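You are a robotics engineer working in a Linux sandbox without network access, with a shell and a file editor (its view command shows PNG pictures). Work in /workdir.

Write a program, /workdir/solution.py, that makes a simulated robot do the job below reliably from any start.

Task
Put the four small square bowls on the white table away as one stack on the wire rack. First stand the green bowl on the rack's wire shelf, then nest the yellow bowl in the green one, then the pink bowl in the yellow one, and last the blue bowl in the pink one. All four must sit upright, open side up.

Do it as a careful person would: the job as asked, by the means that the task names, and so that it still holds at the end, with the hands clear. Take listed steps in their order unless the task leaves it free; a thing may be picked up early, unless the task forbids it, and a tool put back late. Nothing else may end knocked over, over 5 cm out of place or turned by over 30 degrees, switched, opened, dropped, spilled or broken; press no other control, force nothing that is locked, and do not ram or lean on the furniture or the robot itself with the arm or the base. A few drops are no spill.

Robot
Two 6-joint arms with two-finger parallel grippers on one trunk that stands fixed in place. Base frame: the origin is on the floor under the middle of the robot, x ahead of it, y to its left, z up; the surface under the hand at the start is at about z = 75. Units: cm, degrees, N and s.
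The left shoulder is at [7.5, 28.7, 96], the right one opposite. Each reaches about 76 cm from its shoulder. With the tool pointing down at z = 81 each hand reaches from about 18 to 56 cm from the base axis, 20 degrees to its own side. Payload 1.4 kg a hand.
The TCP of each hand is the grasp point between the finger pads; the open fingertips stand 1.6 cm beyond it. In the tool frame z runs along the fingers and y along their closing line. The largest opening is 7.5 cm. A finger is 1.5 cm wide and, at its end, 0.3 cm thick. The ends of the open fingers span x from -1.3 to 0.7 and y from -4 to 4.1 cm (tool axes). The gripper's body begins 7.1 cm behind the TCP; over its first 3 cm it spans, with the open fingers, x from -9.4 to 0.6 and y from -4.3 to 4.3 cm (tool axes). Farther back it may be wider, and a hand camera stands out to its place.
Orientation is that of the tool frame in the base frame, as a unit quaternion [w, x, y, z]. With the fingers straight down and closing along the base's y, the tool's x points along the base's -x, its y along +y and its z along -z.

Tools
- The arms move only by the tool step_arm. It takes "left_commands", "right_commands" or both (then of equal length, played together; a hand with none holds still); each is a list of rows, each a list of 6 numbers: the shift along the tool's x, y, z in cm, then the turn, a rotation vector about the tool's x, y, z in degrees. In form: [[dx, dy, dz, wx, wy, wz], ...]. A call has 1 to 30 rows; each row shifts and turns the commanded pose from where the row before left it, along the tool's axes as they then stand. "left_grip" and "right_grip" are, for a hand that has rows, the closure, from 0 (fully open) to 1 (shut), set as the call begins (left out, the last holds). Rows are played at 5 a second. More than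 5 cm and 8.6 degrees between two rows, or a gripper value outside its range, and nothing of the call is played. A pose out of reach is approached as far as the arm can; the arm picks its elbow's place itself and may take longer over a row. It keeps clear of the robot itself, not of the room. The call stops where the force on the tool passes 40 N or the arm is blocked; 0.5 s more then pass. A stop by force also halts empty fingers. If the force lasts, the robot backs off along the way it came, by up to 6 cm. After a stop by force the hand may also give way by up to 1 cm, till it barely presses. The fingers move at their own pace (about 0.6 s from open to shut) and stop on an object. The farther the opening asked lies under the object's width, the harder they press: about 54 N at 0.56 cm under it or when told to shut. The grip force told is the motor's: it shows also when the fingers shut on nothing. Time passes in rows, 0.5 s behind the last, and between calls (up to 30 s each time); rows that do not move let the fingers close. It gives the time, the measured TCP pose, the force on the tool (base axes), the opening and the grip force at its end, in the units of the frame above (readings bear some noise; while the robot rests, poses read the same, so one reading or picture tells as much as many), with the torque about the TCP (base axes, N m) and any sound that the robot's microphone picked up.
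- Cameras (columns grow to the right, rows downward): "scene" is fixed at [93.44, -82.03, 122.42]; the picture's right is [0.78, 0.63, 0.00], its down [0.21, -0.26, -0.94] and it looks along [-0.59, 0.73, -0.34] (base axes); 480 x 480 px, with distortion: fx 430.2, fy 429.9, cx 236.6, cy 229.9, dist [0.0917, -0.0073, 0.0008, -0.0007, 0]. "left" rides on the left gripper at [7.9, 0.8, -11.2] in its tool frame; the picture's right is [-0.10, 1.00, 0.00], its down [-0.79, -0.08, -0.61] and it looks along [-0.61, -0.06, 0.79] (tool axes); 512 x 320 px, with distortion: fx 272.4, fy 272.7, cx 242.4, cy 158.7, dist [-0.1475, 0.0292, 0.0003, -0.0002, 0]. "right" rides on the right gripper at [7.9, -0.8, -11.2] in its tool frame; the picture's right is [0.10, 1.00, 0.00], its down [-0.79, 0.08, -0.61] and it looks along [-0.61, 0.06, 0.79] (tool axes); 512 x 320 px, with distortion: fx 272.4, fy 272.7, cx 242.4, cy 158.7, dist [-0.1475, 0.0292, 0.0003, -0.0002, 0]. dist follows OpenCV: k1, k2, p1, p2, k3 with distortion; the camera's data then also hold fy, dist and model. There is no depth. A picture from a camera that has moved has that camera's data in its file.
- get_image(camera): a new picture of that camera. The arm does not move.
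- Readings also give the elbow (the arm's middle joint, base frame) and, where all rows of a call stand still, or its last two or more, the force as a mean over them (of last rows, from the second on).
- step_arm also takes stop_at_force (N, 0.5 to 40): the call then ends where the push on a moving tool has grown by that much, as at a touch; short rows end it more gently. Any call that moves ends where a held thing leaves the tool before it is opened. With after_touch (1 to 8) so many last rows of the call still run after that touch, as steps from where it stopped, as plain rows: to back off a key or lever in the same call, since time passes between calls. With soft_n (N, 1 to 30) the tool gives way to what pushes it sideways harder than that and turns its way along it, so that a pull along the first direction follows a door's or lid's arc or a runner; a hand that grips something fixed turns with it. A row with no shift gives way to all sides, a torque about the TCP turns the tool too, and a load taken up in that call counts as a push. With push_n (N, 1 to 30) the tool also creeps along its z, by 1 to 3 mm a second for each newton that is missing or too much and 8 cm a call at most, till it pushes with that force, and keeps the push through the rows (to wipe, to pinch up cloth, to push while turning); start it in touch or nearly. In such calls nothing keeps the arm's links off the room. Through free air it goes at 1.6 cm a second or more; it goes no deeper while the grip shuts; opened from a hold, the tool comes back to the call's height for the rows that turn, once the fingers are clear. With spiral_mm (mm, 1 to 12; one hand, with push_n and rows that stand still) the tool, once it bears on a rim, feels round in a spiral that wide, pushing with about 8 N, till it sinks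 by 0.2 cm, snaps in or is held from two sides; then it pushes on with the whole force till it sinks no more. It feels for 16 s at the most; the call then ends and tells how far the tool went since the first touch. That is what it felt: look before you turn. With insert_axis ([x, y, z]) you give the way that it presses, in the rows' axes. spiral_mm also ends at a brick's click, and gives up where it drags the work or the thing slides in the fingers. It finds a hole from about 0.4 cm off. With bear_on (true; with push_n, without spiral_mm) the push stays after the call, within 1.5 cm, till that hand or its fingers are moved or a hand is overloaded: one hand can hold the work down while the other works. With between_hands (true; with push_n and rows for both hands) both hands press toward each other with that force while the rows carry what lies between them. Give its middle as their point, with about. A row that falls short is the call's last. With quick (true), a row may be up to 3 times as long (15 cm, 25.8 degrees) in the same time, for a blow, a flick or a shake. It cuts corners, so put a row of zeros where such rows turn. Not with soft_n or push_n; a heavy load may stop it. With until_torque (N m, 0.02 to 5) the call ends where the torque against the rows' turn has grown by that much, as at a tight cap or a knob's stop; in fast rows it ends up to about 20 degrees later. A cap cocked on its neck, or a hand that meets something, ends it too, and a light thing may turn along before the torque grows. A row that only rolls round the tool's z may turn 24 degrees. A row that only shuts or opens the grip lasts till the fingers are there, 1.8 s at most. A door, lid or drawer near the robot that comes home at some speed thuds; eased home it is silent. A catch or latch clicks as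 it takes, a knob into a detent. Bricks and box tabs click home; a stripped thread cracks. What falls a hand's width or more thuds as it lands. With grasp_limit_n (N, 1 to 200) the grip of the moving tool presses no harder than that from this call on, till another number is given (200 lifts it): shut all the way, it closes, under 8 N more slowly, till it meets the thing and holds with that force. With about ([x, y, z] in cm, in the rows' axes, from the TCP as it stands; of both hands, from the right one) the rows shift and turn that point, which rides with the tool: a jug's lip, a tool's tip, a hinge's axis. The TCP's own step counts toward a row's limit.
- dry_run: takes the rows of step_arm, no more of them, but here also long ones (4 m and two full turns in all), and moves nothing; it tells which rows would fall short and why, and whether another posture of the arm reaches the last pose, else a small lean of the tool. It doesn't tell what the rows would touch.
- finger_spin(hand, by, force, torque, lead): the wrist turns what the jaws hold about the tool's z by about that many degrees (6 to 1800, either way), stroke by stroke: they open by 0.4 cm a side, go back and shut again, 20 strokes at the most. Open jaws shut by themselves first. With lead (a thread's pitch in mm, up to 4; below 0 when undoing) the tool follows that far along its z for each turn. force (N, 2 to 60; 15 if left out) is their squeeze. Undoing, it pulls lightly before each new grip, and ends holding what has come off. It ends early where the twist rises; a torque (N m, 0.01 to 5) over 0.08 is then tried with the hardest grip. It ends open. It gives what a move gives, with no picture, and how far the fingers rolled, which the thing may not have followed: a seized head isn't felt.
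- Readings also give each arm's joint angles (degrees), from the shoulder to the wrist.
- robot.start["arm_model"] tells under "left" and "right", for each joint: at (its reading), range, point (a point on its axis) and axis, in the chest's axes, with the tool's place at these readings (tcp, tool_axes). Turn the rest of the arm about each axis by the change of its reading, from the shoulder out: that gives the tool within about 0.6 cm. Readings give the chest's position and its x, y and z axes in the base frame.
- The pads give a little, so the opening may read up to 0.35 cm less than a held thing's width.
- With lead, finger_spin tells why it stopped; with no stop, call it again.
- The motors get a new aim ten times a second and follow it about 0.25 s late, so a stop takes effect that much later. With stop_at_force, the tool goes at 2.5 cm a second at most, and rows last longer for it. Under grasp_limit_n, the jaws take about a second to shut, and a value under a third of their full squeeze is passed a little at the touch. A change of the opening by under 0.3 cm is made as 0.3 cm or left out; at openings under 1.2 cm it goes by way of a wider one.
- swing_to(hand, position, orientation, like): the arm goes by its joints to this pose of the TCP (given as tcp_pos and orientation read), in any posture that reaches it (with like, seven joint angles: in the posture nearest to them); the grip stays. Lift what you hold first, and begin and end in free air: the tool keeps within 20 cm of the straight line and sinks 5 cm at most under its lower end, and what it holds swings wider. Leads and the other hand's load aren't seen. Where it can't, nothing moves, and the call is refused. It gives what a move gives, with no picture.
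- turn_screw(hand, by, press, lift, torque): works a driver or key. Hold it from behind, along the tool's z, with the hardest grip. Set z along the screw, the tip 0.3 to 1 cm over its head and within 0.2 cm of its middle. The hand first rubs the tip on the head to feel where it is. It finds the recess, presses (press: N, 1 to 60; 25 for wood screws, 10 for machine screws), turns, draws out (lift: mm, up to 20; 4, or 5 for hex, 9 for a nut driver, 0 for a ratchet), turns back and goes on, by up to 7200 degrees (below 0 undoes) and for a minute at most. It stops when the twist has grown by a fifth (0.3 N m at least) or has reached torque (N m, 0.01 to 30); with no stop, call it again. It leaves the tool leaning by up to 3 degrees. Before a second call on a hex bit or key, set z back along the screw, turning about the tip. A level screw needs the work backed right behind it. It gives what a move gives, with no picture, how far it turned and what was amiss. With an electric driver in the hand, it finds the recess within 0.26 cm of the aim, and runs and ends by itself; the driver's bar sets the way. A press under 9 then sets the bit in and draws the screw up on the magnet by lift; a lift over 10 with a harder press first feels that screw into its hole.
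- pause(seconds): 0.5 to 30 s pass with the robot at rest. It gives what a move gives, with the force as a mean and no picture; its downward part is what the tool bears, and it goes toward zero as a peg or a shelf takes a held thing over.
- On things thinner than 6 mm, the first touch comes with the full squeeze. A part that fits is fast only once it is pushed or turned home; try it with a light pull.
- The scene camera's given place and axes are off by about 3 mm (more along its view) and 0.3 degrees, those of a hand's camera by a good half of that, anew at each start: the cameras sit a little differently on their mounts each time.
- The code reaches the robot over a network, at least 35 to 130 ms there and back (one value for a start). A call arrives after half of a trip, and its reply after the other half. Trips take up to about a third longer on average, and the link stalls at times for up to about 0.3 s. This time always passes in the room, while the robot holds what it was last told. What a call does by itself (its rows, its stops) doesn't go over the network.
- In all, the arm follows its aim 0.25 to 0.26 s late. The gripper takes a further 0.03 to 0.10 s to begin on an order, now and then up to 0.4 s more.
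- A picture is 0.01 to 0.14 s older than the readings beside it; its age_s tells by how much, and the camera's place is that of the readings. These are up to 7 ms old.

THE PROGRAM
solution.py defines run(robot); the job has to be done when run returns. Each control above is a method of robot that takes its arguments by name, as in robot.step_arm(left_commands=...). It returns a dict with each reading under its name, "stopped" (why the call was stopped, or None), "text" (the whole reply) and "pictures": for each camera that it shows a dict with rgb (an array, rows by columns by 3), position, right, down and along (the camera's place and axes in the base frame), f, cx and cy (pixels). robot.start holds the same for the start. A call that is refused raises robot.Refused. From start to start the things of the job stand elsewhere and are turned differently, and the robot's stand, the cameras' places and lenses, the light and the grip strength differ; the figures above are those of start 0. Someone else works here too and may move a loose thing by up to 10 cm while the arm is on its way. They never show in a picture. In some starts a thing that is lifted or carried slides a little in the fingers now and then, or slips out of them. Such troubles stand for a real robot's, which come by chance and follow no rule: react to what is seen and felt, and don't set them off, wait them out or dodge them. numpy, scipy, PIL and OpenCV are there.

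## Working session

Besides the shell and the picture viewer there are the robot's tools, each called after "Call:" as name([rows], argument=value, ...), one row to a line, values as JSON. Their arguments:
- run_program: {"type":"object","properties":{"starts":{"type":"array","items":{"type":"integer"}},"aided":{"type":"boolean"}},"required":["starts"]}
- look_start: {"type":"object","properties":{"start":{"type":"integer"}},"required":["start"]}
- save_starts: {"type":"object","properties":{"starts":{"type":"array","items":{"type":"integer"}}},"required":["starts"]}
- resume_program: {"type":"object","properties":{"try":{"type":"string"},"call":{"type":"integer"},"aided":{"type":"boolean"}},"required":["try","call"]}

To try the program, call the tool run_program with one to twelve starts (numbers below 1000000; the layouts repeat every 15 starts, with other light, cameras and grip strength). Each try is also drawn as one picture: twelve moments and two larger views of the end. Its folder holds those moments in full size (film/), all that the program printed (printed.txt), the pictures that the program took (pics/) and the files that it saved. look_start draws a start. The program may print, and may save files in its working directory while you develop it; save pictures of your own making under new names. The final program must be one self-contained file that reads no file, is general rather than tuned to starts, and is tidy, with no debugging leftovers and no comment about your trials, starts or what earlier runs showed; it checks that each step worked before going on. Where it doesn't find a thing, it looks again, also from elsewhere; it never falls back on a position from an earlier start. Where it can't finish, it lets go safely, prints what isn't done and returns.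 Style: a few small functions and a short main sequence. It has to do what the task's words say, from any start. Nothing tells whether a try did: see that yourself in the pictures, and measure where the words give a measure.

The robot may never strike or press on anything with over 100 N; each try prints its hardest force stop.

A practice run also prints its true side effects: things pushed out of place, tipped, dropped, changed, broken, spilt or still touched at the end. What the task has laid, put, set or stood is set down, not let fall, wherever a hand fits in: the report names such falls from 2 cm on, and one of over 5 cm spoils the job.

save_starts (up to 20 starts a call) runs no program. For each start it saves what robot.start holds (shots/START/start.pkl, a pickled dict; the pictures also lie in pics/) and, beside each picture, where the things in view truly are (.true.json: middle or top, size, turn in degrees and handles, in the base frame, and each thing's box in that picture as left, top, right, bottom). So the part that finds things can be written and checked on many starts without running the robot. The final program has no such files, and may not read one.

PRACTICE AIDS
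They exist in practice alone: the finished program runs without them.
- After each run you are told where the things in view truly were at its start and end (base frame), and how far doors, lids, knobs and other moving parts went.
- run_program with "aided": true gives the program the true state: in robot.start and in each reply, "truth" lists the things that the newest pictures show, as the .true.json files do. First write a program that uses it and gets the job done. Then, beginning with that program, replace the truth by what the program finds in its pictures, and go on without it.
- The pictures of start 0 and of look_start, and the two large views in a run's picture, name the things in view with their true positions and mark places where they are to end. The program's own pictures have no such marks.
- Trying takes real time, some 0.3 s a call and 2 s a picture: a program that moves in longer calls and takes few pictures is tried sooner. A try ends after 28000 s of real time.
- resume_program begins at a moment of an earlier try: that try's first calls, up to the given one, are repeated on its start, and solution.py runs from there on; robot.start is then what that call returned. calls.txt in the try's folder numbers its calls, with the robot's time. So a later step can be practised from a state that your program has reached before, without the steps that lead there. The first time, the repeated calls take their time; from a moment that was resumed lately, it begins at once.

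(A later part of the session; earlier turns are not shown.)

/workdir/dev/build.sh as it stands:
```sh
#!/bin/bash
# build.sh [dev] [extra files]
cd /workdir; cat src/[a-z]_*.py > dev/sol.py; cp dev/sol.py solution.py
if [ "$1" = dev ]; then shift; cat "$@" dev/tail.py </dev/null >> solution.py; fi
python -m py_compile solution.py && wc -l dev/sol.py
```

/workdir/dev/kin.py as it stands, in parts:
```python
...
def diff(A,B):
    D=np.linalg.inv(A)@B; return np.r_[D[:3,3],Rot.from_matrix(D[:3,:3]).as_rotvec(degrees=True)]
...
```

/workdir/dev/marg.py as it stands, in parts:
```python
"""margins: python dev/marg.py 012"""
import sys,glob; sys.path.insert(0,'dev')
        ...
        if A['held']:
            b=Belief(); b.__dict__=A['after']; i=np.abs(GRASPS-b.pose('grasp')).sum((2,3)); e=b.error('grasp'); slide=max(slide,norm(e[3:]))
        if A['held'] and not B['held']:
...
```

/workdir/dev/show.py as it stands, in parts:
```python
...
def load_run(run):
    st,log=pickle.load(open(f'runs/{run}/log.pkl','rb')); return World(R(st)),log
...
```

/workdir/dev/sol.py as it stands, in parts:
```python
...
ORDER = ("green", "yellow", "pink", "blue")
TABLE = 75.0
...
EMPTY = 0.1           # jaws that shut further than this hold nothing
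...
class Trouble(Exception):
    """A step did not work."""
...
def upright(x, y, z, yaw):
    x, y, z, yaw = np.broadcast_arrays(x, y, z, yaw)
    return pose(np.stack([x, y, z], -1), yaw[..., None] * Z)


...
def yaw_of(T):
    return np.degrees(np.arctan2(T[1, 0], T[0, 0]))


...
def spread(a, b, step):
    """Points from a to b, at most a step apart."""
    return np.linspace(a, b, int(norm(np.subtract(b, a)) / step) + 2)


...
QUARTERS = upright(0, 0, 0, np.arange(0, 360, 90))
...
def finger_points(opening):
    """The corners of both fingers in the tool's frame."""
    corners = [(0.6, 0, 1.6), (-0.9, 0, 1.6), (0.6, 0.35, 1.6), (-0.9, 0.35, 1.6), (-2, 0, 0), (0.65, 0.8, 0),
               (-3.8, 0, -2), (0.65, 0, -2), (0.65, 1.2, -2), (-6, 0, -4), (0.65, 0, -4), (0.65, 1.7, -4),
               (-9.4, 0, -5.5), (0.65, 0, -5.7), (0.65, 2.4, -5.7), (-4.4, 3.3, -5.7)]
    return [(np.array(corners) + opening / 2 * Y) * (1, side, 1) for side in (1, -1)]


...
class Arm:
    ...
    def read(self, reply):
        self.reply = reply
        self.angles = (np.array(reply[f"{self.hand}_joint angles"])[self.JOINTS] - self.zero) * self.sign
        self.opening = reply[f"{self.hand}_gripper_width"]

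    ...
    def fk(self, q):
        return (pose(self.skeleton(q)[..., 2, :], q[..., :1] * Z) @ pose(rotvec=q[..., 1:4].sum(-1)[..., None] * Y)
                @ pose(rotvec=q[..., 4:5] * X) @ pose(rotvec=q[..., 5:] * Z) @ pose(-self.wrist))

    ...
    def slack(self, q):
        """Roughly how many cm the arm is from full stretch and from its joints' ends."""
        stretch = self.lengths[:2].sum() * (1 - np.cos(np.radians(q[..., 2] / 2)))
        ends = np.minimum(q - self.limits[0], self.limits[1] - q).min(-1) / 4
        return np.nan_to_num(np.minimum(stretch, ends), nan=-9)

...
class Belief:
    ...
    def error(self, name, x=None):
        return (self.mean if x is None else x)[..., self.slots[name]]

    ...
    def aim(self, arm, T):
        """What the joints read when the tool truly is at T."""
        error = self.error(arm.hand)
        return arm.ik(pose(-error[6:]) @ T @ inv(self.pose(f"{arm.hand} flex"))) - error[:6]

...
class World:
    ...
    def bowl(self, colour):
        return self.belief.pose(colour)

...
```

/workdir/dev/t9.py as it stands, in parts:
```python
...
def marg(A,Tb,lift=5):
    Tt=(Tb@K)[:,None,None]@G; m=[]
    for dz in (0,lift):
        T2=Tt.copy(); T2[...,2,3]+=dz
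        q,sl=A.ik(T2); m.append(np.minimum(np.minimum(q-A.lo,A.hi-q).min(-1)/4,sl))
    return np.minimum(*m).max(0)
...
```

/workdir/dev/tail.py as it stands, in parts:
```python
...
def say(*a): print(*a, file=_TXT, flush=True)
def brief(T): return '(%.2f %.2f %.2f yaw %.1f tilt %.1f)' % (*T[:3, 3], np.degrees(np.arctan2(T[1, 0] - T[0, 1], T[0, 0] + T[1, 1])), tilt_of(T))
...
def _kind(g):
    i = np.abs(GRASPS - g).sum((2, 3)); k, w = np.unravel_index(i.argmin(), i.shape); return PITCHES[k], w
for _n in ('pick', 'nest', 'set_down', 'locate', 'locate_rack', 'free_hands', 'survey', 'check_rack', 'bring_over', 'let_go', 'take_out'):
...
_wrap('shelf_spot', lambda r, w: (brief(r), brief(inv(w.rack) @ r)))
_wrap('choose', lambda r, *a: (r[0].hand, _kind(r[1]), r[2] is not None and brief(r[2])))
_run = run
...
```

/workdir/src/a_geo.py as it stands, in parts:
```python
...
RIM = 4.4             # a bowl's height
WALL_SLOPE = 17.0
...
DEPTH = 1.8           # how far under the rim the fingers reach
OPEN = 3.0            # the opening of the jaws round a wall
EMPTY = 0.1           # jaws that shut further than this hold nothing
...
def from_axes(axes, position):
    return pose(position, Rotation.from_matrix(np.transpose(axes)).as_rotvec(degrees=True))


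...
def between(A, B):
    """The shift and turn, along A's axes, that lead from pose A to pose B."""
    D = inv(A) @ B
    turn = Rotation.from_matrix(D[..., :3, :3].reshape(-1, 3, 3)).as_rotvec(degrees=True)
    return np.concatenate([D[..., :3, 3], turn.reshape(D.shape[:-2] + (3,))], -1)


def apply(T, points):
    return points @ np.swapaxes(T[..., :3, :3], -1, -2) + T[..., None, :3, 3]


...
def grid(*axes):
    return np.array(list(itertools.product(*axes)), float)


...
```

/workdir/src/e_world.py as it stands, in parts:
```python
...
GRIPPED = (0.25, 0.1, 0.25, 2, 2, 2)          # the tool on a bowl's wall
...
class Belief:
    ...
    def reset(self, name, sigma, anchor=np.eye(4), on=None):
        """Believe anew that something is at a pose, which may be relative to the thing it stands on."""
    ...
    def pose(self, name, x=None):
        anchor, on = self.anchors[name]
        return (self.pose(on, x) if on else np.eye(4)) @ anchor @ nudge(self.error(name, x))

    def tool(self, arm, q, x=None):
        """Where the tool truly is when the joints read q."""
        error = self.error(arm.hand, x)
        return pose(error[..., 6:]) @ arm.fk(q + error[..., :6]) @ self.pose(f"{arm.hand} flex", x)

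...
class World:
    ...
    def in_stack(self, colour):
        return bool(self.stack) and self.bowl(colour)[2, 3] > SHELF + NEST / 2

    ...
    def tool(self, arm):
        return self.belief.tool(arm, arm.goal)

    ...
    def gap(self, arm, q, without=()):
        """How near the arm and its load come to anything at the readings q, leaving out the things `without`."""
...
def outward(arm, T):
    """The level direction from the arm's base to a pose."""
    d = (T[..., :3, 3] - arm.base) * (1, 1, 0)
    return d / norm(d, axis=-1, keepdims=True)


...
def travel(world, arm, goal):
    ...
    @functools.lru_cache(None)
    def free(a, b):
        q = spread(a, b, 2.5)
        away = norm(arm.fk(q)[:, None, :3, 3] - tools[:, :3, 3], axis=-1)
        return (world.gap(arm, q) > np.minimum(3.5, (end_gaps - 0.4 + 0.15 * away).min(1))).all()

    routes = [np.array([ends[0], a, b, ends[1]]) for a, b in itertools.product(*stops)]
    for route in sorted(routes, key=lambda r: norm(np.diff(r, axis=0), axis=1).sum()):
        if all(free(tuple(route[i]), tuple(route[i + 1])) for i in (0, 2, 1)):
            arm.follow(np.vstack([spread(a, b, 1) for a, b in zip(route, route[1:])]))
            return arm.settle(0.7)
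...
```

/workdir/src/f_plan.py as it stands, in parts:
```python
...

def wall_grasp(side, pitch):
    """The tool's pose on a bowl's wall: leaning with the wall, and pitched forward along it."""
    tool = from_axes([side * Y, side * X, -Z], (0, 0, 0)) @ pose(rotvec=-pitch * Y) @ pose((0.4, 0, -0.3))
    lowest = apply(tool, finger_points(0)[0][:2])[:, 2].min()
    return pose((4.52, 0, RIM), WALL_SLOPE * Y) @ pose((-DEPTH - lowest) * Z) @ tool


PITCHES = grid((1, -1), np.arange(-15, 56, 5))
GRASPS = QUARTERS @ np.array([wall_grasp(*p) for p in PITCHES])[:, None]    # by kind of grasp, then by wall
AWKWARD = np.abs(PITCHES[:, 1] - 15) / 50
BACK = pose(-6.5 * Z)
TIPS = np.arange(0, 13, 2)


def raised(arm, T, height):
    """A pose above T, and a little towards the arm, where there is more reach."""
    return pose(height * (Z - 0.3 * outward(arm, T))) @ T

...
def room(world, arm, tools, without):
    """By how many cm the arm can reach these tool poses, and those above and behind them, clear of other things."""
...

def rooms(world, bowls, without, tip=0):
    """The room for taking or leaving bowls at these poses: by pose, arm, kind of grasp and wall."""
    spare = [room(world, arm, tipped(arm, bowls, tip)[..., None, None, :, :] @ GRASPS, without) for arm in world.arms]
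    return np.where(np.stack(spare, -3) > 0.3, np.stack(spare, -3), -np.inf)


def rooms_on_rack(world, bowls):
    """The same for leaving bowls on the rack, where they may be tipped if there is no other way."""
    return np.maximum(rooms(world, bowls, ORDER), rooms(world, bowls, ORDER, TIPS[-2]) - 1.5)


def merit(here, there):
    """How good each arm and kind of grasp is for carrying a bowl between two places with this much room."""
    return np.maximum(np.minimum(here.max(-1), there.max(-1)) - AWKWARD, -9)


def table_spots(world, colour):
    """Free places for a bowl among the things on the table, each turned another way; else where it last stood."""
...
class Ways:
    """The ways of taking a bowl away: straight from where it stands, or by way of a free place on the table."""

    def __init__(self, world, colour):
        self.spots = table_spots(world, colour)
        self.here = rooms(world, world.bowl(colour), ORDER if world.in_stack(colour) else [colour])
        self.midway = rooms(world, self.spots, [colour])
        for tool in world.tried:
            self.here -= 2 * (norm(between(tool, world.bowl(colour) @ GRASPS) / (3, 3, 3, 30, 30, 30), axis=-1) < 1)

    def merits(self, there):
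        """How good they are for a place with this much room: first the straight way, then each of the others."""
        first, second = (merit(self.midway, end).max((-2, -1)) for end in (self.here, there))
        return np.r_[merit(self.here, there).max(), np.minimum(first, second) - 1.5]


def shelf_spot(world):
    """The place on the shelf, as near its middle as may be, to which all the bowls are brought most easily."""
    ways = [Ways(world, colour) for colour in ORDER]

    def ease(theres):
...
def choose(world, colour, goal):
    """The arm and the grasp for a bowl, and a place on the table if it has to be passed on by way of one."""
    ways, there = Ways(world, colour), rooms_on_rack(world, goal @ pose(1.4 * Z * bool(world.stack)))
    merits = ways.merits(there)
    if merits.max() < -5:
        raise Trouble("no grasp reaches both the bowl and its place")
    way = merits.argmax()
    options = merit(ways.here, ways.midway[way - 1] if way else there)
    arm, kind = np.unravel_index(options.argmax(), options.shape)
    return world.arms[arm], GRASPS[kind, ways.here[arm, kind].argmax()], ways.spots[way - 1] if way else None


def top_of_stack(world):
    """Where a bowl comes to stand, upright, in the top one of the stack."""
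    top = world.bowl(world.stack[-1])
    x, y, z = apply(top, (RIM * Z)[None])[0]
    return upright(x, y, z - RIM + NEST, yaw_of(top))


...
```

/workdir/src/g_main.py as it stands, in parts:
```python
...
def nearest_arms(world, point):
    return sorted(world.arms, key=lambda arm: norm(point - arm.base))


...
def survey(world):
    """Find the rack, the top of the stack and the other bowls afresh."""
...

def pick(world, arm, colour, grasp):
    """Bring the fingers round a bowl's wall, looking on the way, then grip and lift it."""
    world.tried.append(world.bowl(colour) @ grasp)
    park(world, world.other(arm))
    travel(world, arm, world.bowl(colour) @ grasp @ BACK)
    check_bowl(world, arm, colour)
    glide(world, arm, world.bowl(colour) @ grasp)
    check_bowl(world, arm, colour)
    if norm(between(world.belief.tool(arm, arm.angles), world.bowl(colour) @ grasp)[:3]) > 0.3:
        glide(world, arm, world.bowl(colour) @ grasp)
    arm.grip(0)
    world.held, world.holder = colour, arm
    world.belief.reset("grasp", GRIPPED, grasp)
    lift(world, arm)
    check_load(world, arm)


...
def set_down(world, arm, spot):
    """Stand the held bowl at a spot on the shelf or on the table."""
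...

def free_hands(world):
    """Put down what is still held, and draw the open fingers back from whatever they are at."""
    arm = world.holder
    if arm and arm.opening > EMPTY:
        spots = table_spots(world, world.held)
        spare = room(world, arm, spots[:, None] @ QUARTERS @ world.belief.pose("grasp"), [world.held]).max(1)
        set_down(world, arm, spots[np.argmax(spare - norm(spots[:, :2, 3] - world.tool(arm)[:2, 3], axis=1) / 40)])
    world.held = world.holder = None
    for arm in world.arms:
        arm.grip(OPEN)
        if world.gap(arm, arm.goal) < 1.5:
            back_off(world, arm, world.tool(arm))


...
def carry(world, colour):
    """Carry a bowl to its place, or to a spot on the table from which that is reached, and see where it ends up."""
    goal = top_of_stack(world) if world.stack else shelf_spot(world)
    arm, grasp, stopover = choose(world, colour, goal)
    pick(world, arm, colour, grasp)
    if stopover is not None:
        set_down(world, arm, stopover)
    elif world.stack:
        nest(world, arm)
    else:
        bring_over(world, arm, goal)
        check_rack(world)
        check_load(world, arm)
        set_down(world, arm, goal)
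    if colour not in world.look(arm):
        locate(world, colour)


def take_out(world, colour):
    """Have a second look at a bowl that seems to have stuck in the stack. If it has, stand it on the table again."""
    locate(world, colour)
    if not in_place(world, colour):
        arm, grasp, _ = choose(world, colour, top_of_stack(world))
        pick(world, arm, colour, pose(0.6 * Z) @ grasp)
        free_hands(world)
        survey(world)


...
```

```bash
cd /workdir && python - <<'EOF'
def sub(path, old, new):
    s = open(path).read(); assert s.count(old) == 1, (path, old, s.count(old)); open(path, 'w').write(s.replace(old, new))
E,F,G='src/e_world.py','src/f_plan.py','src/g_main.py'
sub(E, '''    def free(a, b):
        q = spread(a, b, 2.5)
        away = norm(arm.fk(q)[:, None, :3, 3] - tools[:, :3, 3], axis=-1)
        return (world.gap(arm, q) > np.minimum(3.5, (end_gaps - 0.4 + 0.15 * away).min(1))).all()

    routes = [np.array([ends[0], a, b, ends[1]]) for a, b in itertools.product(*stops)]
    for route in sorted(routes, key=lambda r: norm(np.diff(r, axis=0), axis=1).sum()):
        if all(free(tuple(route[i]), tuple(route[i + 1])) for i in (0, 2, 1)):
''', '''    def free(a, b, margin):
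        q = spread(a, b, 2.5)
        away = norm(arm.fk(q)[:, None, :3, 3] - tools[:, :3, 3], axis=-1)
        return (world.gap(arm, q) > np.minimum(margin, (end_gaps - 0.4 + 0.15 * away).min(1))).all()

    routes = [np.array([ends[0], a, b, ends[1]]) for a, b in itertools.product(*stops)]
    routes.sort(key=lambda route: norm(np.diff(route, axis=0), axis=1).sum())
    for margin, route in itertools.product((3.5, 2), routes):
        if all(free(tuple(route[i]), tuple(route[i + 1]), margin) for i in (0, 2, 1)):
''')
sub(G, '''def free_hands(world):
    """Put down what is still held, and draw the open fingers back from whatever they are at."""
    arm = world.holder
    if arm and arm.opening > EMPTY:
        spots = table_spots(world, world.held)
        spare = room(world, arm, spots[:, None] @ QUARTERS @ world.belief.pose("grasp"), [world.held]).max(1)
        set_down(world, arm, spots[np.argmax(spare - norm(spots[:, :2, 3] - world.tool(arm)[:2, 3], axis=1) / 40)])
    world.held''', '''def put_back(world, arm):
    """Stand the held bowl at a free place on the table, the nearest that the arm gets to easily."""
    spots = table_spots(world, world.held)
    spare = room(world, arm, spots[:, None] @ QUARTERS @ world.belief.pose("grasp"), [world.held]).max(1)
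    for spot in spots[np.argsort(norm(spots[:, :2, 3] - world.tool(arm)[:2, 3], axis=1) / 40 - spare)[:12]]:
        with contextlib.suppress(Trouble):
            set_down(world, arm, spot)
        if arm.opening < EMPTY or not world.holder:
            return
    raise Trouble(f"there is no way to put the {world.held} bowl down")


def free_hands(world):
    """Put down what is still held, and draw the open fingers back from whatever they are at."""
    if world.holder and world.holder.opening > EMPTY:
        put_back(world, world.holder)
    world.held''')
sub(G, '''        free_hands(world)
        survey(world)


def put_away''', '''        put_back(world, arm)
        survey(world)


def put_away''')
EOF
sed -i 's/        put_back(world, arm)\n        survey/XX/' src/g_main.py
python - <<'EOF'
s=open('/workdir/src/g_main.py').read().replace('''        put_back(world, arm)
        survey(world)''','''        free_hands(world)
        survey(world)'''); open('/workdir/src/g_main.py','w').write(s)
EOF
cat > dev/inject2.py <<'EOF'


# ================================================================ development: wrong beliefs, as if things had been moved
import random as _random
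_F = {'done': set()}
_carry = carry
def carry(world, colour):
    if 'rng' not in _F:
        _F['rng'] = _random.Random(int(world.robot.start['pictures']['scene']['rgb'].sum())); _F['who'] = _F['rng'].sample(ORDER[1:], 2)
    r = _F['rng']
    if colour not in _F['done'] and (colour == 'green' or colour in _F['who']):
        _F['done'].add(colour); out = outward(nearest_arms(world, world.rack[:3, 3])[0], world.rack)
        d = upright(0, 0, 0, r.uniform(-80, 80))[:3, :3] @ -out * r.uniform(5, 9); turn = r.uniform(-15, 15)
        if colour == 'green': world.rack = pose(d) @ world.rack @ upright(0, 0, 0, turn * 0.5)
        else:
            A, on = world.belief.anchors['green']; world.belief.anchors['green'] = (pose(d) @ A @ upright(0, 0, 0, turn), on)
        say('INJECT', colour, d, turn); print('shift', colour, d.round(1), round(turn))
    _carry(world, colour)
EOF
dev/build.sh dev dev/inject2.py; python dev/route.py 016_start53 -1 | head -5; for f in runs/01[3-6]_*/log.txt; do echo $f $(grep -A14 ">> check_rack" $f | grep -c ">> locate_rack") $(grep -c ">> check_rack" $f); done | awk '$3>0' | tr '\n' ';'
```

```text
1139 dev/sol.py
56 43 start gap 1.7636057101374716 [12.2 49.7 24.1 51.8 -5.  17.3]
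[ 66.5 -32.5] 2.0 1.5 [-14.1  48.4  65.8  15.4 -27.5  -2.3] gap 4.8 ok 0.4s
[ 69.  -32.5] 2.0 1.5 [-8.7 44.6 74.3  5.2 -3.9 17.8] gap 5.1 ok 0.4s
[ 64.  -32.5] 2.0 1.5 [-16.6  59.9  40.9  44.8 -45.4 -28.7] gap 3.7 ok 0.5s
[ 59.  -32.5] 2.0 1.5 [-13.4  29.4 100.6  -4.4 -15.6   8.6] gap 2.7 ok 0.4s
runs/013_start51/log.txt 0 1;runs/013_start54/log.txt 0 1;runs/013_start55/log.txt 0 1;runs/013_start56/log.txt 0 1;runs/013_start58/log.txt 0 1;runs/014_start53/log.txt 0 1;runs/014_start54/log.txt 0 1;runs/014_start57/log.txt 0 1;runs/014_start59/log.txt 0 1;runs/016_start53/log.txt 0 1;runs/016_start54/log.txt 0 1;runs/016_start57/log.txt 0 1;runs/016_start59/log.txt 0 1;
```

Call:
run_program(starts=[60,61,62,63,64], aided=true)

```text
start 60: the program ran to its end; ended at 538 s after 216 calls; force stops 0; side effects: none; picture: runs/017_start60/film.png
truly, at the start (base frame, cm): square bowl middle [51.4, -26.4, 77.2], turned -48.0 degrees; wire rack top [68.1, 0.8, 89.9], turned -90.0 degrees; square bowl middle [31.9, 4.2, 77.2], turned 115.0 degrees; green bowl top [51.4, -26.4, 75.4], turned -48.0 degrees; square bowl middle [45.5, 11.0, 77.2], turned -20.0 degrees; yellow bowl top [31.9, 4.2, 75.4], turned 115.0 degrees; square bowl middle [47.1, -10.7, 77.2], turned -169.0 degrees; pink bowl top [45.5, 11.0, 75.4], turned -20.0 degrees
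truly, at the end (base frame, cm): square bowl middle [66.1, 0.8, 92.1], turned 88.0 degrees; wire rack top [68.1, 0.8, 89.9], turned -90.0 degrees; square bowl middle [66.1, 0.8, 93.1], turned -2.0 degrees; green bowl top [66.1, 0.8, 90.3], turned 88.0 degrees; square bowl middle [66.1, 0.8, 94.0], turned -2.0 degrees; yellow bowl top [66.1, 0.8, 91.3], turned -2.0 degrees; square bowl middle [66.1, 0.8, 95.0], turned 178.0 degrees; pink bowl top [66.1, 0.8, 92.3], turned -2.0 degrees
shift green [-5.1  3.7  0. ] 14
shift yellow [-6.3 -5.9  0. ] 10
shift pink [-7.   0.5  0. ] 7
looks 64 cpu 125 t 537.9 ['check_rack: the rack has moved', 'pick: the green bowl has moved', 'nest: the stack has moved', 'nest: the stack is not in sight'] 4

start 61: the program ran to its end; ended at 444 s after 205 calls; force stops 0; side effects: none; picture: runs/017_start61/film.png
truly, at the start (base frame, cm): square bowl middle [46.1, -53.6, 77.2], turned -14.0 degrees; wire rack top [67.2, -29.1, 89.9], turned -135.0 degrees; square bowl middle [36.7, -3.9, 77.2], turned 75.0 degrees; green bowl top [46.1, -53.6, 75.4], turned -14.0 degrees; square bowl middle [59.8, -4.4, 77.2], turned -69.0 degrees; yellow bowl top [36.7, -3.9, 75.4], turned 75.0 degrees; square bowl middle [46.1, -19.7, 77.2], turned 105.0 degrees; pink bowl top [59.8, -4.4, 75.4], turned -69.0 degrees; wire rack middle [67.1, -29.5, 83.5], turned -135.0 degrees
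truly, at the end (base frame, cm): square bowl middle [64.4, -31.9, 92.1], turned 29.0 degrees; wire rack top [67.2, -29.1, 89.9], turned -135.0 degrees; square bowl middle [64.4, -31.9, 93.1], turned 29.0 degrees; green bowl top [64.4, -31.9, 90.3], turned 29.0 degrees; square bowl middle [64.4, -31.9, 94.0], turned -61.0 degrees; yellow bowl top [64.4, -31.9, 91.3], turned 29.0 degrees; square bowl middle [64.4, -31.9, 95.0], turned 119.0 degrees; pink bowl top [64.4, -31.9, 92.3], turned -61.0 degrees
shift green [-6.1 -3.1  0. ] 11
shift pink [-4.8  5.5  0. ] -13
shift blue [-1.8  7.1  0. ] 3
looks 64 cpu 107 t 444.4 ['check_rack: the rack has moved', 'nest: the stack is not in sight', 'pick: the blue bowl has moved'] 4

start 62: the program ran to its end; ended at 411 s after 188 calls; force stops 0; side effects: none; picture: runs/017_start62/film.png
truly, at the start (base frame, cm): square bowl middle [48.7, -57.9, 77.2], turned -93.0 degrees; wire rack top [70.0, -25.3, 89.9], turned -135.0 degrees; square bowl middle [39.0, 3.5, 77.2], turned 35.0 degrees; green bowl top [48.7, -57.9, 75.4], turned -93.0 degrees; square bowl middle [58.5, -5.4, 77.2], turned -53.0 degrees; yellow bowl top [39.0, 3.5, 75.4], turned 35.0 degrees; square bowl middle [49.6, -16.0, 77.2], turned 103.0 degrees; pink bowl top [58.5, -5.4, 75.4], turned -53.0 degrees
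truly, at the end (base frame, cm): square bowl middle [67.2, -27.8, 92.1], turned -44.0 degrees; wire rack top [70.0, -25.3, 89.9], turned -135.0 degrees; square bowl middle [67.2, -27.8, 93.1], turned -44.0 degrees; green bowl top [67.2, -27.8, 90.3], turned -44.0 degrees; square bowl middle [67.2, -27.8, 94.0], turned -44.0 degrees; yellow bowl top [67.2, -27.8, 91.3], turned -44.0 degrees; square bowl middle [67.1, -27.8, 95.0], turned 136.0 degrees; pink bowl top [67.2, -27.7, 92.3], turned -44.0 degrees
shift green [-2.6  7.8  0. ] -11
shift yellow [-3.4  6.9  0. ] -10
shift blue [-5.   6.5  0. ] -4
looks 58 cpu 94 t 410.7 ['check_rack: the rack has moved', 'nest: the stack has moved', 'nest: the right arm cannot reach that far'] 3

start 63: the program ran to its end; ended at 251 s after 71 calls; force stops 0; side effects: none; picture: runs/017_start63/film.png
truly, at the start (base frame, cm): square bowl middle [71.3, -22.2, 77.2], turned -26.0 degrees; wire rack top [68.1, 7.9, 89.9], turned -90.0 degrees; square bowl middle [27.7, 14.1, 77.2], turned 6.0 degrees; green bowl top [71.3, -22.2, 75.4], turned -26.0 degrees; square bowl middle [46.8, 17.7, 77.2], turned -128.0 degrees; yellow bowl top [27.7, 14.1, 75.4], turned 6.0 degrees; square bowl middle [48.6, -5.4, 77.2], turned -172.0 degrees; pink bowl top [46.8, 17.7, 75.4], turned -128.0 degrees
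truly, at the end (base frame, cm): square bowl middle [80.3, -25.1, 77.2], turned -28.0 degrees; wire rack top [68.1, 7.9, 89.9], turned -90.0 degrees; square bowl middle [27.7, 14.1, 77.2], turned 6.0 degrees; green bowl top [80.3, -25.1, 75.4], turned -28.0 degrees; square bowl middle [46.8, 17.7, 77.2], turned -128.0 degrees; square bowl middle [48.6, -5.4, 77.2], turned -172.0 degrees
shift green [-7.  -0.7  0. ] 9
Not put away: green, yellow, pink, blue, because the green bowl could not be put in its place: no grasp reaches both the bowl and its place.
looks 24 cpu 99 t 250.6 ['pick: the green bowl has moved', 'choose: no grasp reaches both the bowl and its place'] 6

start 64: the program ran to its end; ended at 404 s after 184 calls; force stops 0; side effects: none; picture: runs/017_start64/film.png
truly, at the start (base frame, cm): square bowl middle [31.3, -52.3, 77.2], turned 176.0 degrees; wire rack top [58.7, -37.6, 89.9], turned -135.0 degrees; square bowl middle [30.5, -7.0, 77.2], turned 31.0 degrees; green bowl top [31.3, -52.3, 75.4], turned 176.0 degrees; square bowl middle [49.0, -12.8, 77.2], turned 22.0 degrees; yellow bowl top [30.5, -7.0, 75.4], turned 31.0 degrees; square bowl middle [35.7, -26.5, 77.2], turned -122.0 degrees; pink bowl top [49.0, -12.8, 75.4], turned 22.0 degrees; wire rack middle [58.6, -38.0, 83.5], turned -135.0 degrees
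truly, at the end (base frame, cm): square bowl middle [56.0, -40.4, 92.1], turned -136.0 degrees; wire rack top [58.7, -37.6, 89.9], turned -135.0 degrees; square bowl middle [56.0, -40.4, 93.1], turned -136.0 degrees; green bowl top [56.0, -40.4, 90.3], turned -136.0 degrees; square bowl middle [56.0, -40.4, 94.0], turned 44.0 degrees; yellow bowl top [56.0, -40.4, 91.3], turned -136.0 degrees; square bowl middle [56.0, -40.4, 95.0], turned -46.0 degrees; pink bowl top [56.0, -40.4, 92.3], turned 44.0 degrees; wire rack middle [58.6, -38.0, 83.5], turned -135.0 degrees
shift green [-6.9  4.6  0. ] -10
shift pink [-3.8  5.9  0. ] -12
shift blue [-3.7  5.2  0. ] -11
looks 59 cpu 83 t 403.5 ['check_rack: the rack has moved', 'nest: the stack is not in sight'] 3
```

```bash
cd /workdir; cat > dev/reach.py <<'EOF'
import sys; sys.path.insert(0,'dev')
from show import *
np.set_printoptions(precision=1,suppress=True,linewidth=220)
w,log=load_run('017_start63'); L=log[-1]; w.rack=L['rack']; w.belief.__dict__=copy.deepcopy(L['after'])
for a in w.arms: a.goal=np.array([45*np.sign(a.base[1]),-12,92,80,0,0.])
arm=w.arms[1]; print('base',arm.base,'shoulder',arm.shoulder,'lengths',arm.lengths,'wrist',arm.wrist,'limits',arm.limits, w.belief.error('right'))
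B=w.bowl('green'); print(B[:3,3],yaw_of(B))
for yaw in range(-45,46,15):
    xs=np.arange(66,92,.5); T=upright(xs,arm.base[1],TABLE,yaw)
    r=room(w,arm,T[:,None,None]@GRASPS,ORDER); ok=(r>.3).any((1,2)); i=np.where(ok)[0].max(); k,wall=np.unravel_index(r[i].argmax(),r[i].shape)
    s=arm.slack(w.belief.aim(arm,T[:,None,None]@GRASPS)); j=np.where((s>0.1).any((1,2)))[0].max()
    print(yaw,'max x',xs[i],PITCHES[k],wall,' grasp pose alone',xs[j])
# fingertip reach at rim height - 1.5, by pitch
for pitch in range(0,91,10):
    xs=np.arange(50,100,.25)
    for roll in (0,90):
        T=pose(np.c_[xs,np.full(len(xs),arm.base[1]),np.full(len(xs),78)],(180-pitch)*Y)@pose(-1.6*Z,roll*Z)
        q=w.belief.aim(arm,T); s=arm.slack(q); ok=np.where(s>.3)[0]
        if len(ok): print('pitch',pitch,'roll',roll,'tip x',xs[ok.max()],'gap %.1f'%w.gap(arm,q[ok.max()],ORDER),end=' | ')
    print()
EOF
python dev/reach.py; for f in runs/0*/log.txt; do grep -H -m1 "has moved" $f; done | wc -l
```

```text
base [  6. -30.   0.] shoulder [ 2. 96.] lengths [26.4 25.2  7.4] wrist [ -4.4   0.  -16.6] limits [[-148.   -88.   -11.7  -74.3  -88.  -118. ]
 [ 173.   118.   161.3  101.7   88.   118. ]] [ 0.1 -0.3 -0.3 -1.9  0.   0.5 -0.9  0.   0.1]
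[ 81.1 -25.2  74.9] 63.98909125748577
-45 max x 78.0 [-1. 55.] 3  grasp pose alone 78.0
-30 max x 78.5 [-1. 55.] 3  grasp pose alone 78.5
-15 max x 77.5 [-1. 55.] 3  grasp pose alone 77.5
0 max x 75.0 [ 1. 55.] 1  grasp pose alone 75.5
15 max x 77.5 [ 1. 55.] 1  grasp pose alone 77.5
30 max x 78.5 [ 1. 55.] 1  grasp pose alone 78.5
45 max x 78.0 [-1. 55.] 2  grasp pose alone 78.0
pitch 0 roll 0 tip x 53.25 gap 3.0 | pitch 0 roll 90 tip x 57.5 gap 3.0 | 
pitch 10 roll 0 tip x 57.75 gap 2.9 | pitch 10 roll 90 tip x 62.0 gap 2.7 | 
pitch 20 roll 0 tip x 62.25 gap 2.8 | pitch 20 roll 90 tip x 66.5 gap 2.4 | 
pitch 30 roll 0 tip x 67.0 gap 2.7 | pitch 30 roll 90 tip x 70.75 gap 2.1 | 
pitch 40 roll 0 tip x 71.25 gap 2.6 | pitch 40 roll 90 tip x 74.5 gap 1.8 | 
pitch 50 roll 0 tip x 75.0 gap 2.5 | pitch 50 roll 90 tip x 77.75 gap 1.6 | 
pitch 60 roll 0 tip x 78.25 gap 0.9 | pitch 60 roll 90 tip x 80.0 gap 1.4 | 
pitch 70 roll 0 tip x 80.5 gap -1.8 | pitch 70 roll 90 tip x 81.25 gap 1.0 | 
pitch 80 roll 0 tip x 81.75 gap -4.5 | pitch 80 roll 90 tip x 81.5 gap -0.5 | 
pitch 90 roll 0 tip x 82.0 gap -6.9 | pitch 90 roll 90 tip x 80.5 gap -1.9 | 
13
```

```bash
cd /workdir && python - <<'EOF'
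def sub(path, old, new):
    s = open(path).read(); assert s.count(old) == 1, (path, old, s.count(old)); open(path, 'w').write(s.replace(old, new))
E,F,G='src/e_world.py','src/f_plan.py','src/g_main.py'
sub(F, '''def wall_grasp(side, pitch):
    """The tool's pose on a bowl's wall: leaning with the wall, and pitched forward along it."""
    tool = from_axes([side * Y, side * X, -Z], (0, 0, 0)) @ pose(rotvec=-pitch * Y) @ pose((0.4, 0, -0.3))
    lowest = apply(tool, finger_points(0)[0][:2])[:, 2].min()
    return pose((4.52, 0, RIM), WALL_SLOPE * Y) @ pose((-DEPTH - lowest) * Z) @ tool


PITCHES = grid((1, -1), np.arange(-15, 56, 5))
GRASPS = QUARTERS @ np.array([wall_grasp(*p) for p in PITCHES])[:, None]    # by kind of grasp, then by wall
AWKWARD = np.abs(PITCHES[:, 1] - 15) / 50
BACK = pose(-6.5 * Z)
TIPS = np.arange(0, 13, 2)
''', '''PITCHES = grid((1, -1), np.arange(-15, 56, 5))    # the kinds of grasp: which way round, and how far pitched
AWKWARD = np.abs(PITCHES[:, 1] - 15) / 50
BACK = pose(-6.5 * Z)
TIPS = np.arange(0, 13, 2)


@functools.lru_cache(None)
def wall_grasps(depth=DEPTH, lean=0):
    """The tool's poses on a bowl, by kind and by wall: sloping with the wall, and pitched forward along it."""
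    tools = np.array([from_axes([side * Y, side * X, -Z], (0, 0, 0)) @ pose(rotvec=-pitch * Y) @ pose((0.4, 0, -0.3))
                      for side, pitch in PITCHES])
    tools[:, 2, 3] -= depth / 2 + apply(tools, finger_points(0)[0][:2])[..., 2].min(1)
    return QUARTERS @ pose((4.52, 0, RIM), WALL_SLOPE * Y) @ pose(-depth / 2 * Z, lean * Y) @ tools[:, None]
''')
sub(F, '''def rooms(world, bowls, without, tip=0):''', '''def rooms(world, bowls, without, grasps=wall_grasps(), tip=0):''')
sub(F, '''[..., None, None, :, :] @ GRASPS, without)''', '''[..., None, None, :, :] @ grasps, without)''')
sub(F, '''rooms(world, bowls, ORDER, TIPS[-2])''', '''rooms(world, bowls, ORDER, tip=TIPS[-2])''')
sub(F, '''    """The ways of taking a bowl away: straight from where it stands, or by way of a free place on the table."""

    def __init__(self, world, colour):
        self.spots = table_spots(world, colour)
        self.here = rooms(world, world.bowl(colour), ORDER if world.in_stack(colour) else [colour])
        self.midway = rooms(world, self.spots, [colour])
        for tool in world.tried:
            self.here -= 2 * (norm(between(tool, world.bowl(colour) @ GRASPS) / (3, 3, 3, 30, 30, 30), axis=-1) < 1)
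''', '''    """The ways of taking a bowl away: straight from where it stands, or by way of a free place on the table.

    A bowl in the stack is gripped higher, clear of the rim below. For a very far one the fingers lean more than
    its wall does, and it tips into line as they shut.
    """

    def __init__(self, world, colour):
        depth, without = (SHALLOW, ORDER) if world.in_stack(colour) else (DEPTH, [colour])
        self.spots = table_spots(world, colour)
        self.midway = rooms(world, self.spots, [colour])
        for lean in (0, 15, 30, 42):
            self.approaches, self.holds = wall_grasps(depth, lean), wall_grasps(depth)
            self.here = rooms(world, world.bowl(colour), without, self.approaches)
            if merit(self.here, self.midway).max() > NO_WAY:
                break
        for tool in world.tried:
            change = between(tool, world.bowl(colour) @ self.approaches)
            self.here -= 2 * (norm(change / (3, 3, 3, 30, 30, 30), axis=-1) < 1)
''')
sub(F, '''- AWKWARD, -9)''', '''- AWKWARD, NO_WAY)''')
sub(F, '''TIPS = np.arange(0, 13, 2)
''', '''TIPS = np.arange(0, 13, 2)
NO_WAY = -15                                      # the merit of a way that is out of reach
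# The arm that takes a bowl, the tool's pose on the bowl before and after the fingers shut, and a place on the
# table if the bowl has to be passed on by way of one.
Plan = namedtuple("Plan", "arm approach hold stopover")
''')
sub(F, '''    """The arm and the grasp for a bowl, and a place on the table if it has to be passed on by way of one."""
''', '''    """The best plan for bringing a bowl to its goal."""
''')
sub(F, 'if merits.max() < -5:', 'if merits.max() <= NO_WAY:')
sub(F, '''    return world.arms[arm], GRASPS[kind, ways.here[arm, kind].argmax()], ways.spots[way - 1] if way else None
''', '''    grasp = kind, ways.here[arm, kind].argmax()
    return Plan(world.arms[arm], ways.approaches[grasp], ways.holds[grasp], ways.spots[way - 1] if way else None)
''')
sub('src/a_geo.py', '''OPEN = 3.0   ''', '''SHALLOW = 1.2         # the same, on a bowl that lies in another
OPEN = 3.0   ''')
sub(G, '''def pick(world, arm, colour, grasp):
    """Bring the fingers round a bowl's wall, looking on the way, then grip and lift it."""
''', '''def pick(world, colour, plan):
    """Bring the fingers round a bowl's wall, looking on the way, then grip and lift it."""
    arm, grasp = plan.arm, plan.approach
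''')
sub(G, 'world.belief.reset("grasp", GRIPPED, grasp)', 'world.belief.reset("grasp", GRIPPED, plan.hold)')
sub(G, '''    arm, grasp, stopover = choose(world, colour, goal)
    pick(world, arm, colour, grasp)
    if stopover is not None:
        set_down(world, arm, stopover)
''', '''    plan = choose(world, colour, goal)
    arm = plan.arm
    pick(world, colour, plan)
    if plan.stopover is not None:
        set_down(world, arm, plan.stopover)
''')
sub(G, '''        arm, grasp, _ = choose(world, colour, top_of_stack(world))
        pick(world, arm, colour, pose(0.6 * Z) @ grasp)
''', '''        pick(world, colour, choose(world, colour, top_of_stack(world)))
''')
sub('dev/tail.py', "    i = np.abs(GRASPS - g)", "    i = np.abs(wall_grasps() - g)")
sub('dev/tail.py', "(r[0].hand, _kind(r[1]), r[2] is not None and brief(r[2]))", "(r[0].hand, _kind(r[2]), r[3] is not None and brief(r[3]), 'lean %.0f' % norm(between(r[1], r[2])[3:]))")
sub('dev/marg.py', "i=np.abs(GRASPS-b.pose('grasp')).sum((2,3)); ", "")
EOF
dev/build.sh dev; cat > dev/reach.py <<'EOF'
import sys; sys.path.insert(0,'dev')
from show import *
np.set_printoptions(precision=1,suppress=True,linewidth=220)
w,log=load_run('017_start63'); L=log[-1]; w.rack=L['rack']; w.belief.__dict__=copy.deepcopy(L['after'])
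for a in w.arms: a.goal=np.array([45*np.sign(a.base[1]),-12,92,80,0,0.])
arm=w.arms[1]
for lean in (0,15,30,42,50):
  out=[]
  for yaw in range(0,46,15):
    xs=np.arange(66,92,.5); T=upright(xs,arm.base[1],TABLE,yaw)
    r=room(w,arm,T[:,None,None]@wall_grasps(DEPTH,lean),ORDER); ok=(r>.3).any((1,2)); i=np.where(ok)[0].max(); k,wall=np.unravel_index(r[i].argmax(),r[i].shape)
    out.append(f'{yaw}: {xs[i]} {PITCHES[k]} w{wall}')
  print(lean,out)
P=log[4]['poses']; w.table=cv2.convexHull(np.float32([*apply(w.rack,grid((-16,16),(-10,10),[0]))[:,:2],*(P[c][:2,3] for c in ORDER)]))[:,0].astype(float)
g=shelf_spot(w); p=choose(w,'green',g); print(g[:3,3],p.arm.hand,between(p.approach,p.hold),p.stopover)
sys.path.insert(0,'src_v2')
exec(open('src_v2/f_plan.py').read().split('def raised')[0]); print(np.abs(GRASPS-wall_grasps()).max())
EOF
python dev/reach.py
```

```text
1157 dev/sol.py
0 ['0: 75.0 [ 1. 55.] w1', '15: 77.5 [ 1. 55.] w1', '30: 78.5 [ 1. 55.] w1', '45: 78.0 [-1. 55.] w2']
15 ['0: 75.5 [-1. 15.] w2', '15: 78.0 [ 1. 55.] w1', '30: 80.0 [ 1. 55.] w1', '45: 80.5 [-1. 55.] w2']
30 ['0: 81.0 [-1. 15.] w2', '15: 81.5 [-1. 35.] w2', '30: 82.5 [-1. 50.] w2', '45: 83.0 [-1. 55.] w2']
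42 ['0: 84.0 [-1. 15.] w2', '15: 84.0 [-1. 30.] w2', '30: 84.5 [-1. 45.] w2', '45: 84.0 [-1. 55.] w2']
50 ['0: 85.0 [-1. 15.] w2', '15: 85.5 [-1. 30.] w2', '30: 85.0 [-1. 45.] w2', '45: 84.0 [ 1. 55.] w1']Traceback (most recent call last):
  File "/workdir/dev/reach.py", line 14, in <module>
    P=log[4]['poses']; w.table=cv2.convexHull(np.float32([*apply(w.rack,grid((-16,16),(-10,10),[0]))[:,:2],*(P[c][:2,3] for c in ORDER)]))[:,0].astype(float)
                                                         ^^^^^^^^^^^^^^^^^^^^^^^^^^^^^^^^^^^^^^^^^^^^^^^^^^^^^^^^^^^^^^^^^^^^^^^^^^^^^^^
  File "/workdir/dev/reach.py", line 14, in <genexpr>
    P=log[4]['poses']; w.table=cv2.convexHull(np.float32([*apply(w.rack,grid((-16,16),(-10,10),[0]))[:,:2],*(P[c][:2,3] for c in ORDER)]))[:,0].astype(float)
                                                                                                             ~^^^
KeyError: 'green'
```

```bash
cd /workdir && sed -i 's/P=log\[4\]/P=log[-1]/' dev/reach.py && python dev/reach.py | tail -9; cat > dev/inject3.py <<'EOF'


# ================================================================ development: always lean
_wall_grasps = wall_grasps; _F = {'lean': 0, 'done': set()}
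_ways = Ways.__init__
def ways_init(self, world, colour):
    _ways(self, world, colour)
    if _F['lean'] and np.allclose(self.approaches, self.holds):
        A = wall_grasps(DEPTH, _F['lean']); here = rooms(world, world.bowl(colour), [colour], A)
        for a, arm in enumerate(world.arms):
            T = world.bowl(colour) @ A; out = outward(arm, T); z = T[..., :3, 2] * (1, 1, 0)
            here[a][(out * z).sum(-1) / norm(z, axis=-1) < 0.85] = -np.inf
        if merit(here, self.midway).max() > NO_WAY: self.approaches, self.here = A, here
Ways.__init__ = ways_init
_choose = choose
def choose(world, colour, goal):
    _F['lean'] = 0 if colour in _F['done'] else dict(zip(ORDER, (42, 30, 42, 30)))[colour]; _F['done'].add(colour)
    try: return _choose(world, colour, goal)
    finally: _F['lean'] = 0
EOF
dev/build.sh dev dev/inject3.py
```

```text
0 ['0: 75.0 [ 1. 55.] w1', '15: 77.5 [ 1. 55.] w1', '30: 78.5 [ 1. 55.] w1', '45: 78.0 [-1. 55.] w2']
15 ['0: 75.5 [-1. 15.] w2', '15: 78.0 [ 1. 55.] w1', '30: 80.0 [ 1. 55.] w1', '45: 80.5 [-1. 55.] w2']
30 ['0: 81.0 [-1. 15.] w2', '15: 81.5 [-1. 35.] w2', '30: 82.5 [-1. 50.] w2', '45: 83.0 [-1. 55.] w2']
42 ['0: 84.0 [-1. 15.] w2', '15: 84.0 [-1. 30.] w2', '30: 84.5 [-1. 45.] w2', '45: 84.0 [-1. 55.] w2']
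50 ['0: 85.0 [-1. 15.] w2', '15: 85.5 [-1. 30.] w2', '30: 85.0 [-1. 45.] w2', '45: 84.0 [ 1. 55.] w1']
[66.3  5.  89.9] right [  0.1   0.3   0.   17.2  -0.  -24.6] None
8.881784197001252e-16
1157 dev/sol.py
```

Call:
run_program(starts=[63,68,65], aided=true)

```text
start 63: the program ran to its end; ended at 225 s after 125 calls; force stops 0; side effects: none; picture: runs/018_start63/film.png
truly, at the start (base frame, cm): square bowl middle [71.3, -22.2, 77.2], turned -26.0 degrees; wire rack top [68.1, 7.9, 89.9], turned -90.0 degrees; square bowl middle [27.7, 14.1, 77.2], turned 6.0 degrees; green bowl top [71.3, -22.2, 75.4], turned -26.0 degrees; square bowl middle [46.8, 17.7, 77.2], turned -128.0 degrees; yellow bowl top [27.7, 14.1, 75.4], turned 6.0 degrees; square bowl middle [48.6, -5.4, 77.2], turned -172.0 degrees; pink bowl top [46.8, 17.7, 75.4], turned -128.0 degrees
truly, at the end (base frame, cm): square bowl middle [66.0, 1.8, 92.1], turned 0.0 degrees; wire rack top [68.1, 7.9, 89.9], turned -90.0 degrees; square bowl middle [66.0, 1.8, 93.1], turned 0.0 degrees; green bowl top [66.0, 1.8, 90.3], turned 0.0 degrees; square bowl middle [66.0, 1.8, 94.0], turned 180.0 degrees; yellow bowl top [66.0, 1.8, 91.3], turned 0.0 degrees; square bowl middle [66.0, 1.8, 95.0], turned 180.0 degrees; pink bowl top [66.0, 1.8, 92.3], turned 180.0 degrees
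looks 36 cpu 30 t 225.4 [] 0

start 68: the program ran to its end; ended at 224 s after 114 calls; force stops 0; side effects: none; picture: runs/018_start68/film.png
truly, at the start (base frame, cm): square bowl middle [71.5, -43.8, 77.2], turned -96.0 degrees; wire rack top [68.1, -8.9, 89.9], turned -90.0 degrees; square bowl middle [28.0, -7.3, 77.2], turned 75.0 degrees; green bowl top [71.5, -43.8, 75.4], turned -96.0 degrees; square bowl middle [43.4, 3.0, 77.2], turned 73.0 degrees; yellow bowl top [28.0, -7.3, 75.4], turned 75.0 degrees; square bowl middle [44.9, -21.7, 77.2], turned 167.0 degrees; pink bowl top [43.4, 3.0, 75.4], turned 73.0 degrees
truly, at the end (base frame, cm): square bowl middle [69.1, -13.0, 92.1], turned -29.0 degrees; wire rack top [68.1, -8.9, 89.9], turned -90.0 degrees; square bowl middle [69.1, -13.0, 93.1], turned -29.0 degrees; green bowl top [69.1, -13.0, 90.3], turned -29.0 degrees; square bowl middle [69.1, -13.0, 94.0], turned 61.0 degrees; square bowl middle [69.1, -13.0, 95.0], turned 151.0 degrees; pink bowl top [69.1, -13.0, 92.3], turned 61.0 degrees
looks 36 cpu 36 t 223.7 ['pick: the yellow bowl has moved'] 1

start 65: the program ran to its end; ended at 285 s after 129 calls; force stops 0; side effects: none; picture: runs/018_start65/film.png
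truly, at the start (base frame, cm): square bowl middle [73.1, -23.0, 77.2], turned -148.0 degrees; wire rack top [67.2, 11.6, 89.9], turned -90.0 degrees; square bowl middle [30.8, 13.3, 77.2], turned -127.0 degrees; green bowl top [73.1, -23.0, 75.4], turned -148.0 degrees; square bowl middle [45.3, 19.1, 77.2], turned -95.0 degrees; yellow bowl top [30.8, 13.3, 75.4], turned -127.0 degrees; square bowl middle [49.4, -5.7, 77.2], turned -87.0 degrees; pink bowl top [45.3, 19.1, 75.4], turned -95.0 degrees; wire rack middle [67.4, 11.2, 83.5], turned -90.0 degrees
truly, at the end (base frame, cm): square bowl middle [64.7, 7.8, 92.1], turned -92.0 degrees; wire rack top [67.2, 11.6, 89.9], turned -90.0 degrees; square bowl middle [64.7, 7.8, 93.1], turned 178.0 degrees; green bowl top [64.7, 7.8, 90.3], turned -92.0 degrees; square bowl middle [64.7, 7.8, 94.0], turned -92.0 degrees; yellow bowl top [64.7, 7.8, 91.3], turned 178.0 degrees; square bowl middle [64.7, 7.8, 95.0], turned -92.0 degrees; pink bowl top [64.7, 7.8, 92.3], turned -92.0 degrees
looks 37 cpu 64 t 284.6 ['pick: the green bowl has moved', 'pick: the right arm was stopped (it fell short)'] 2
```

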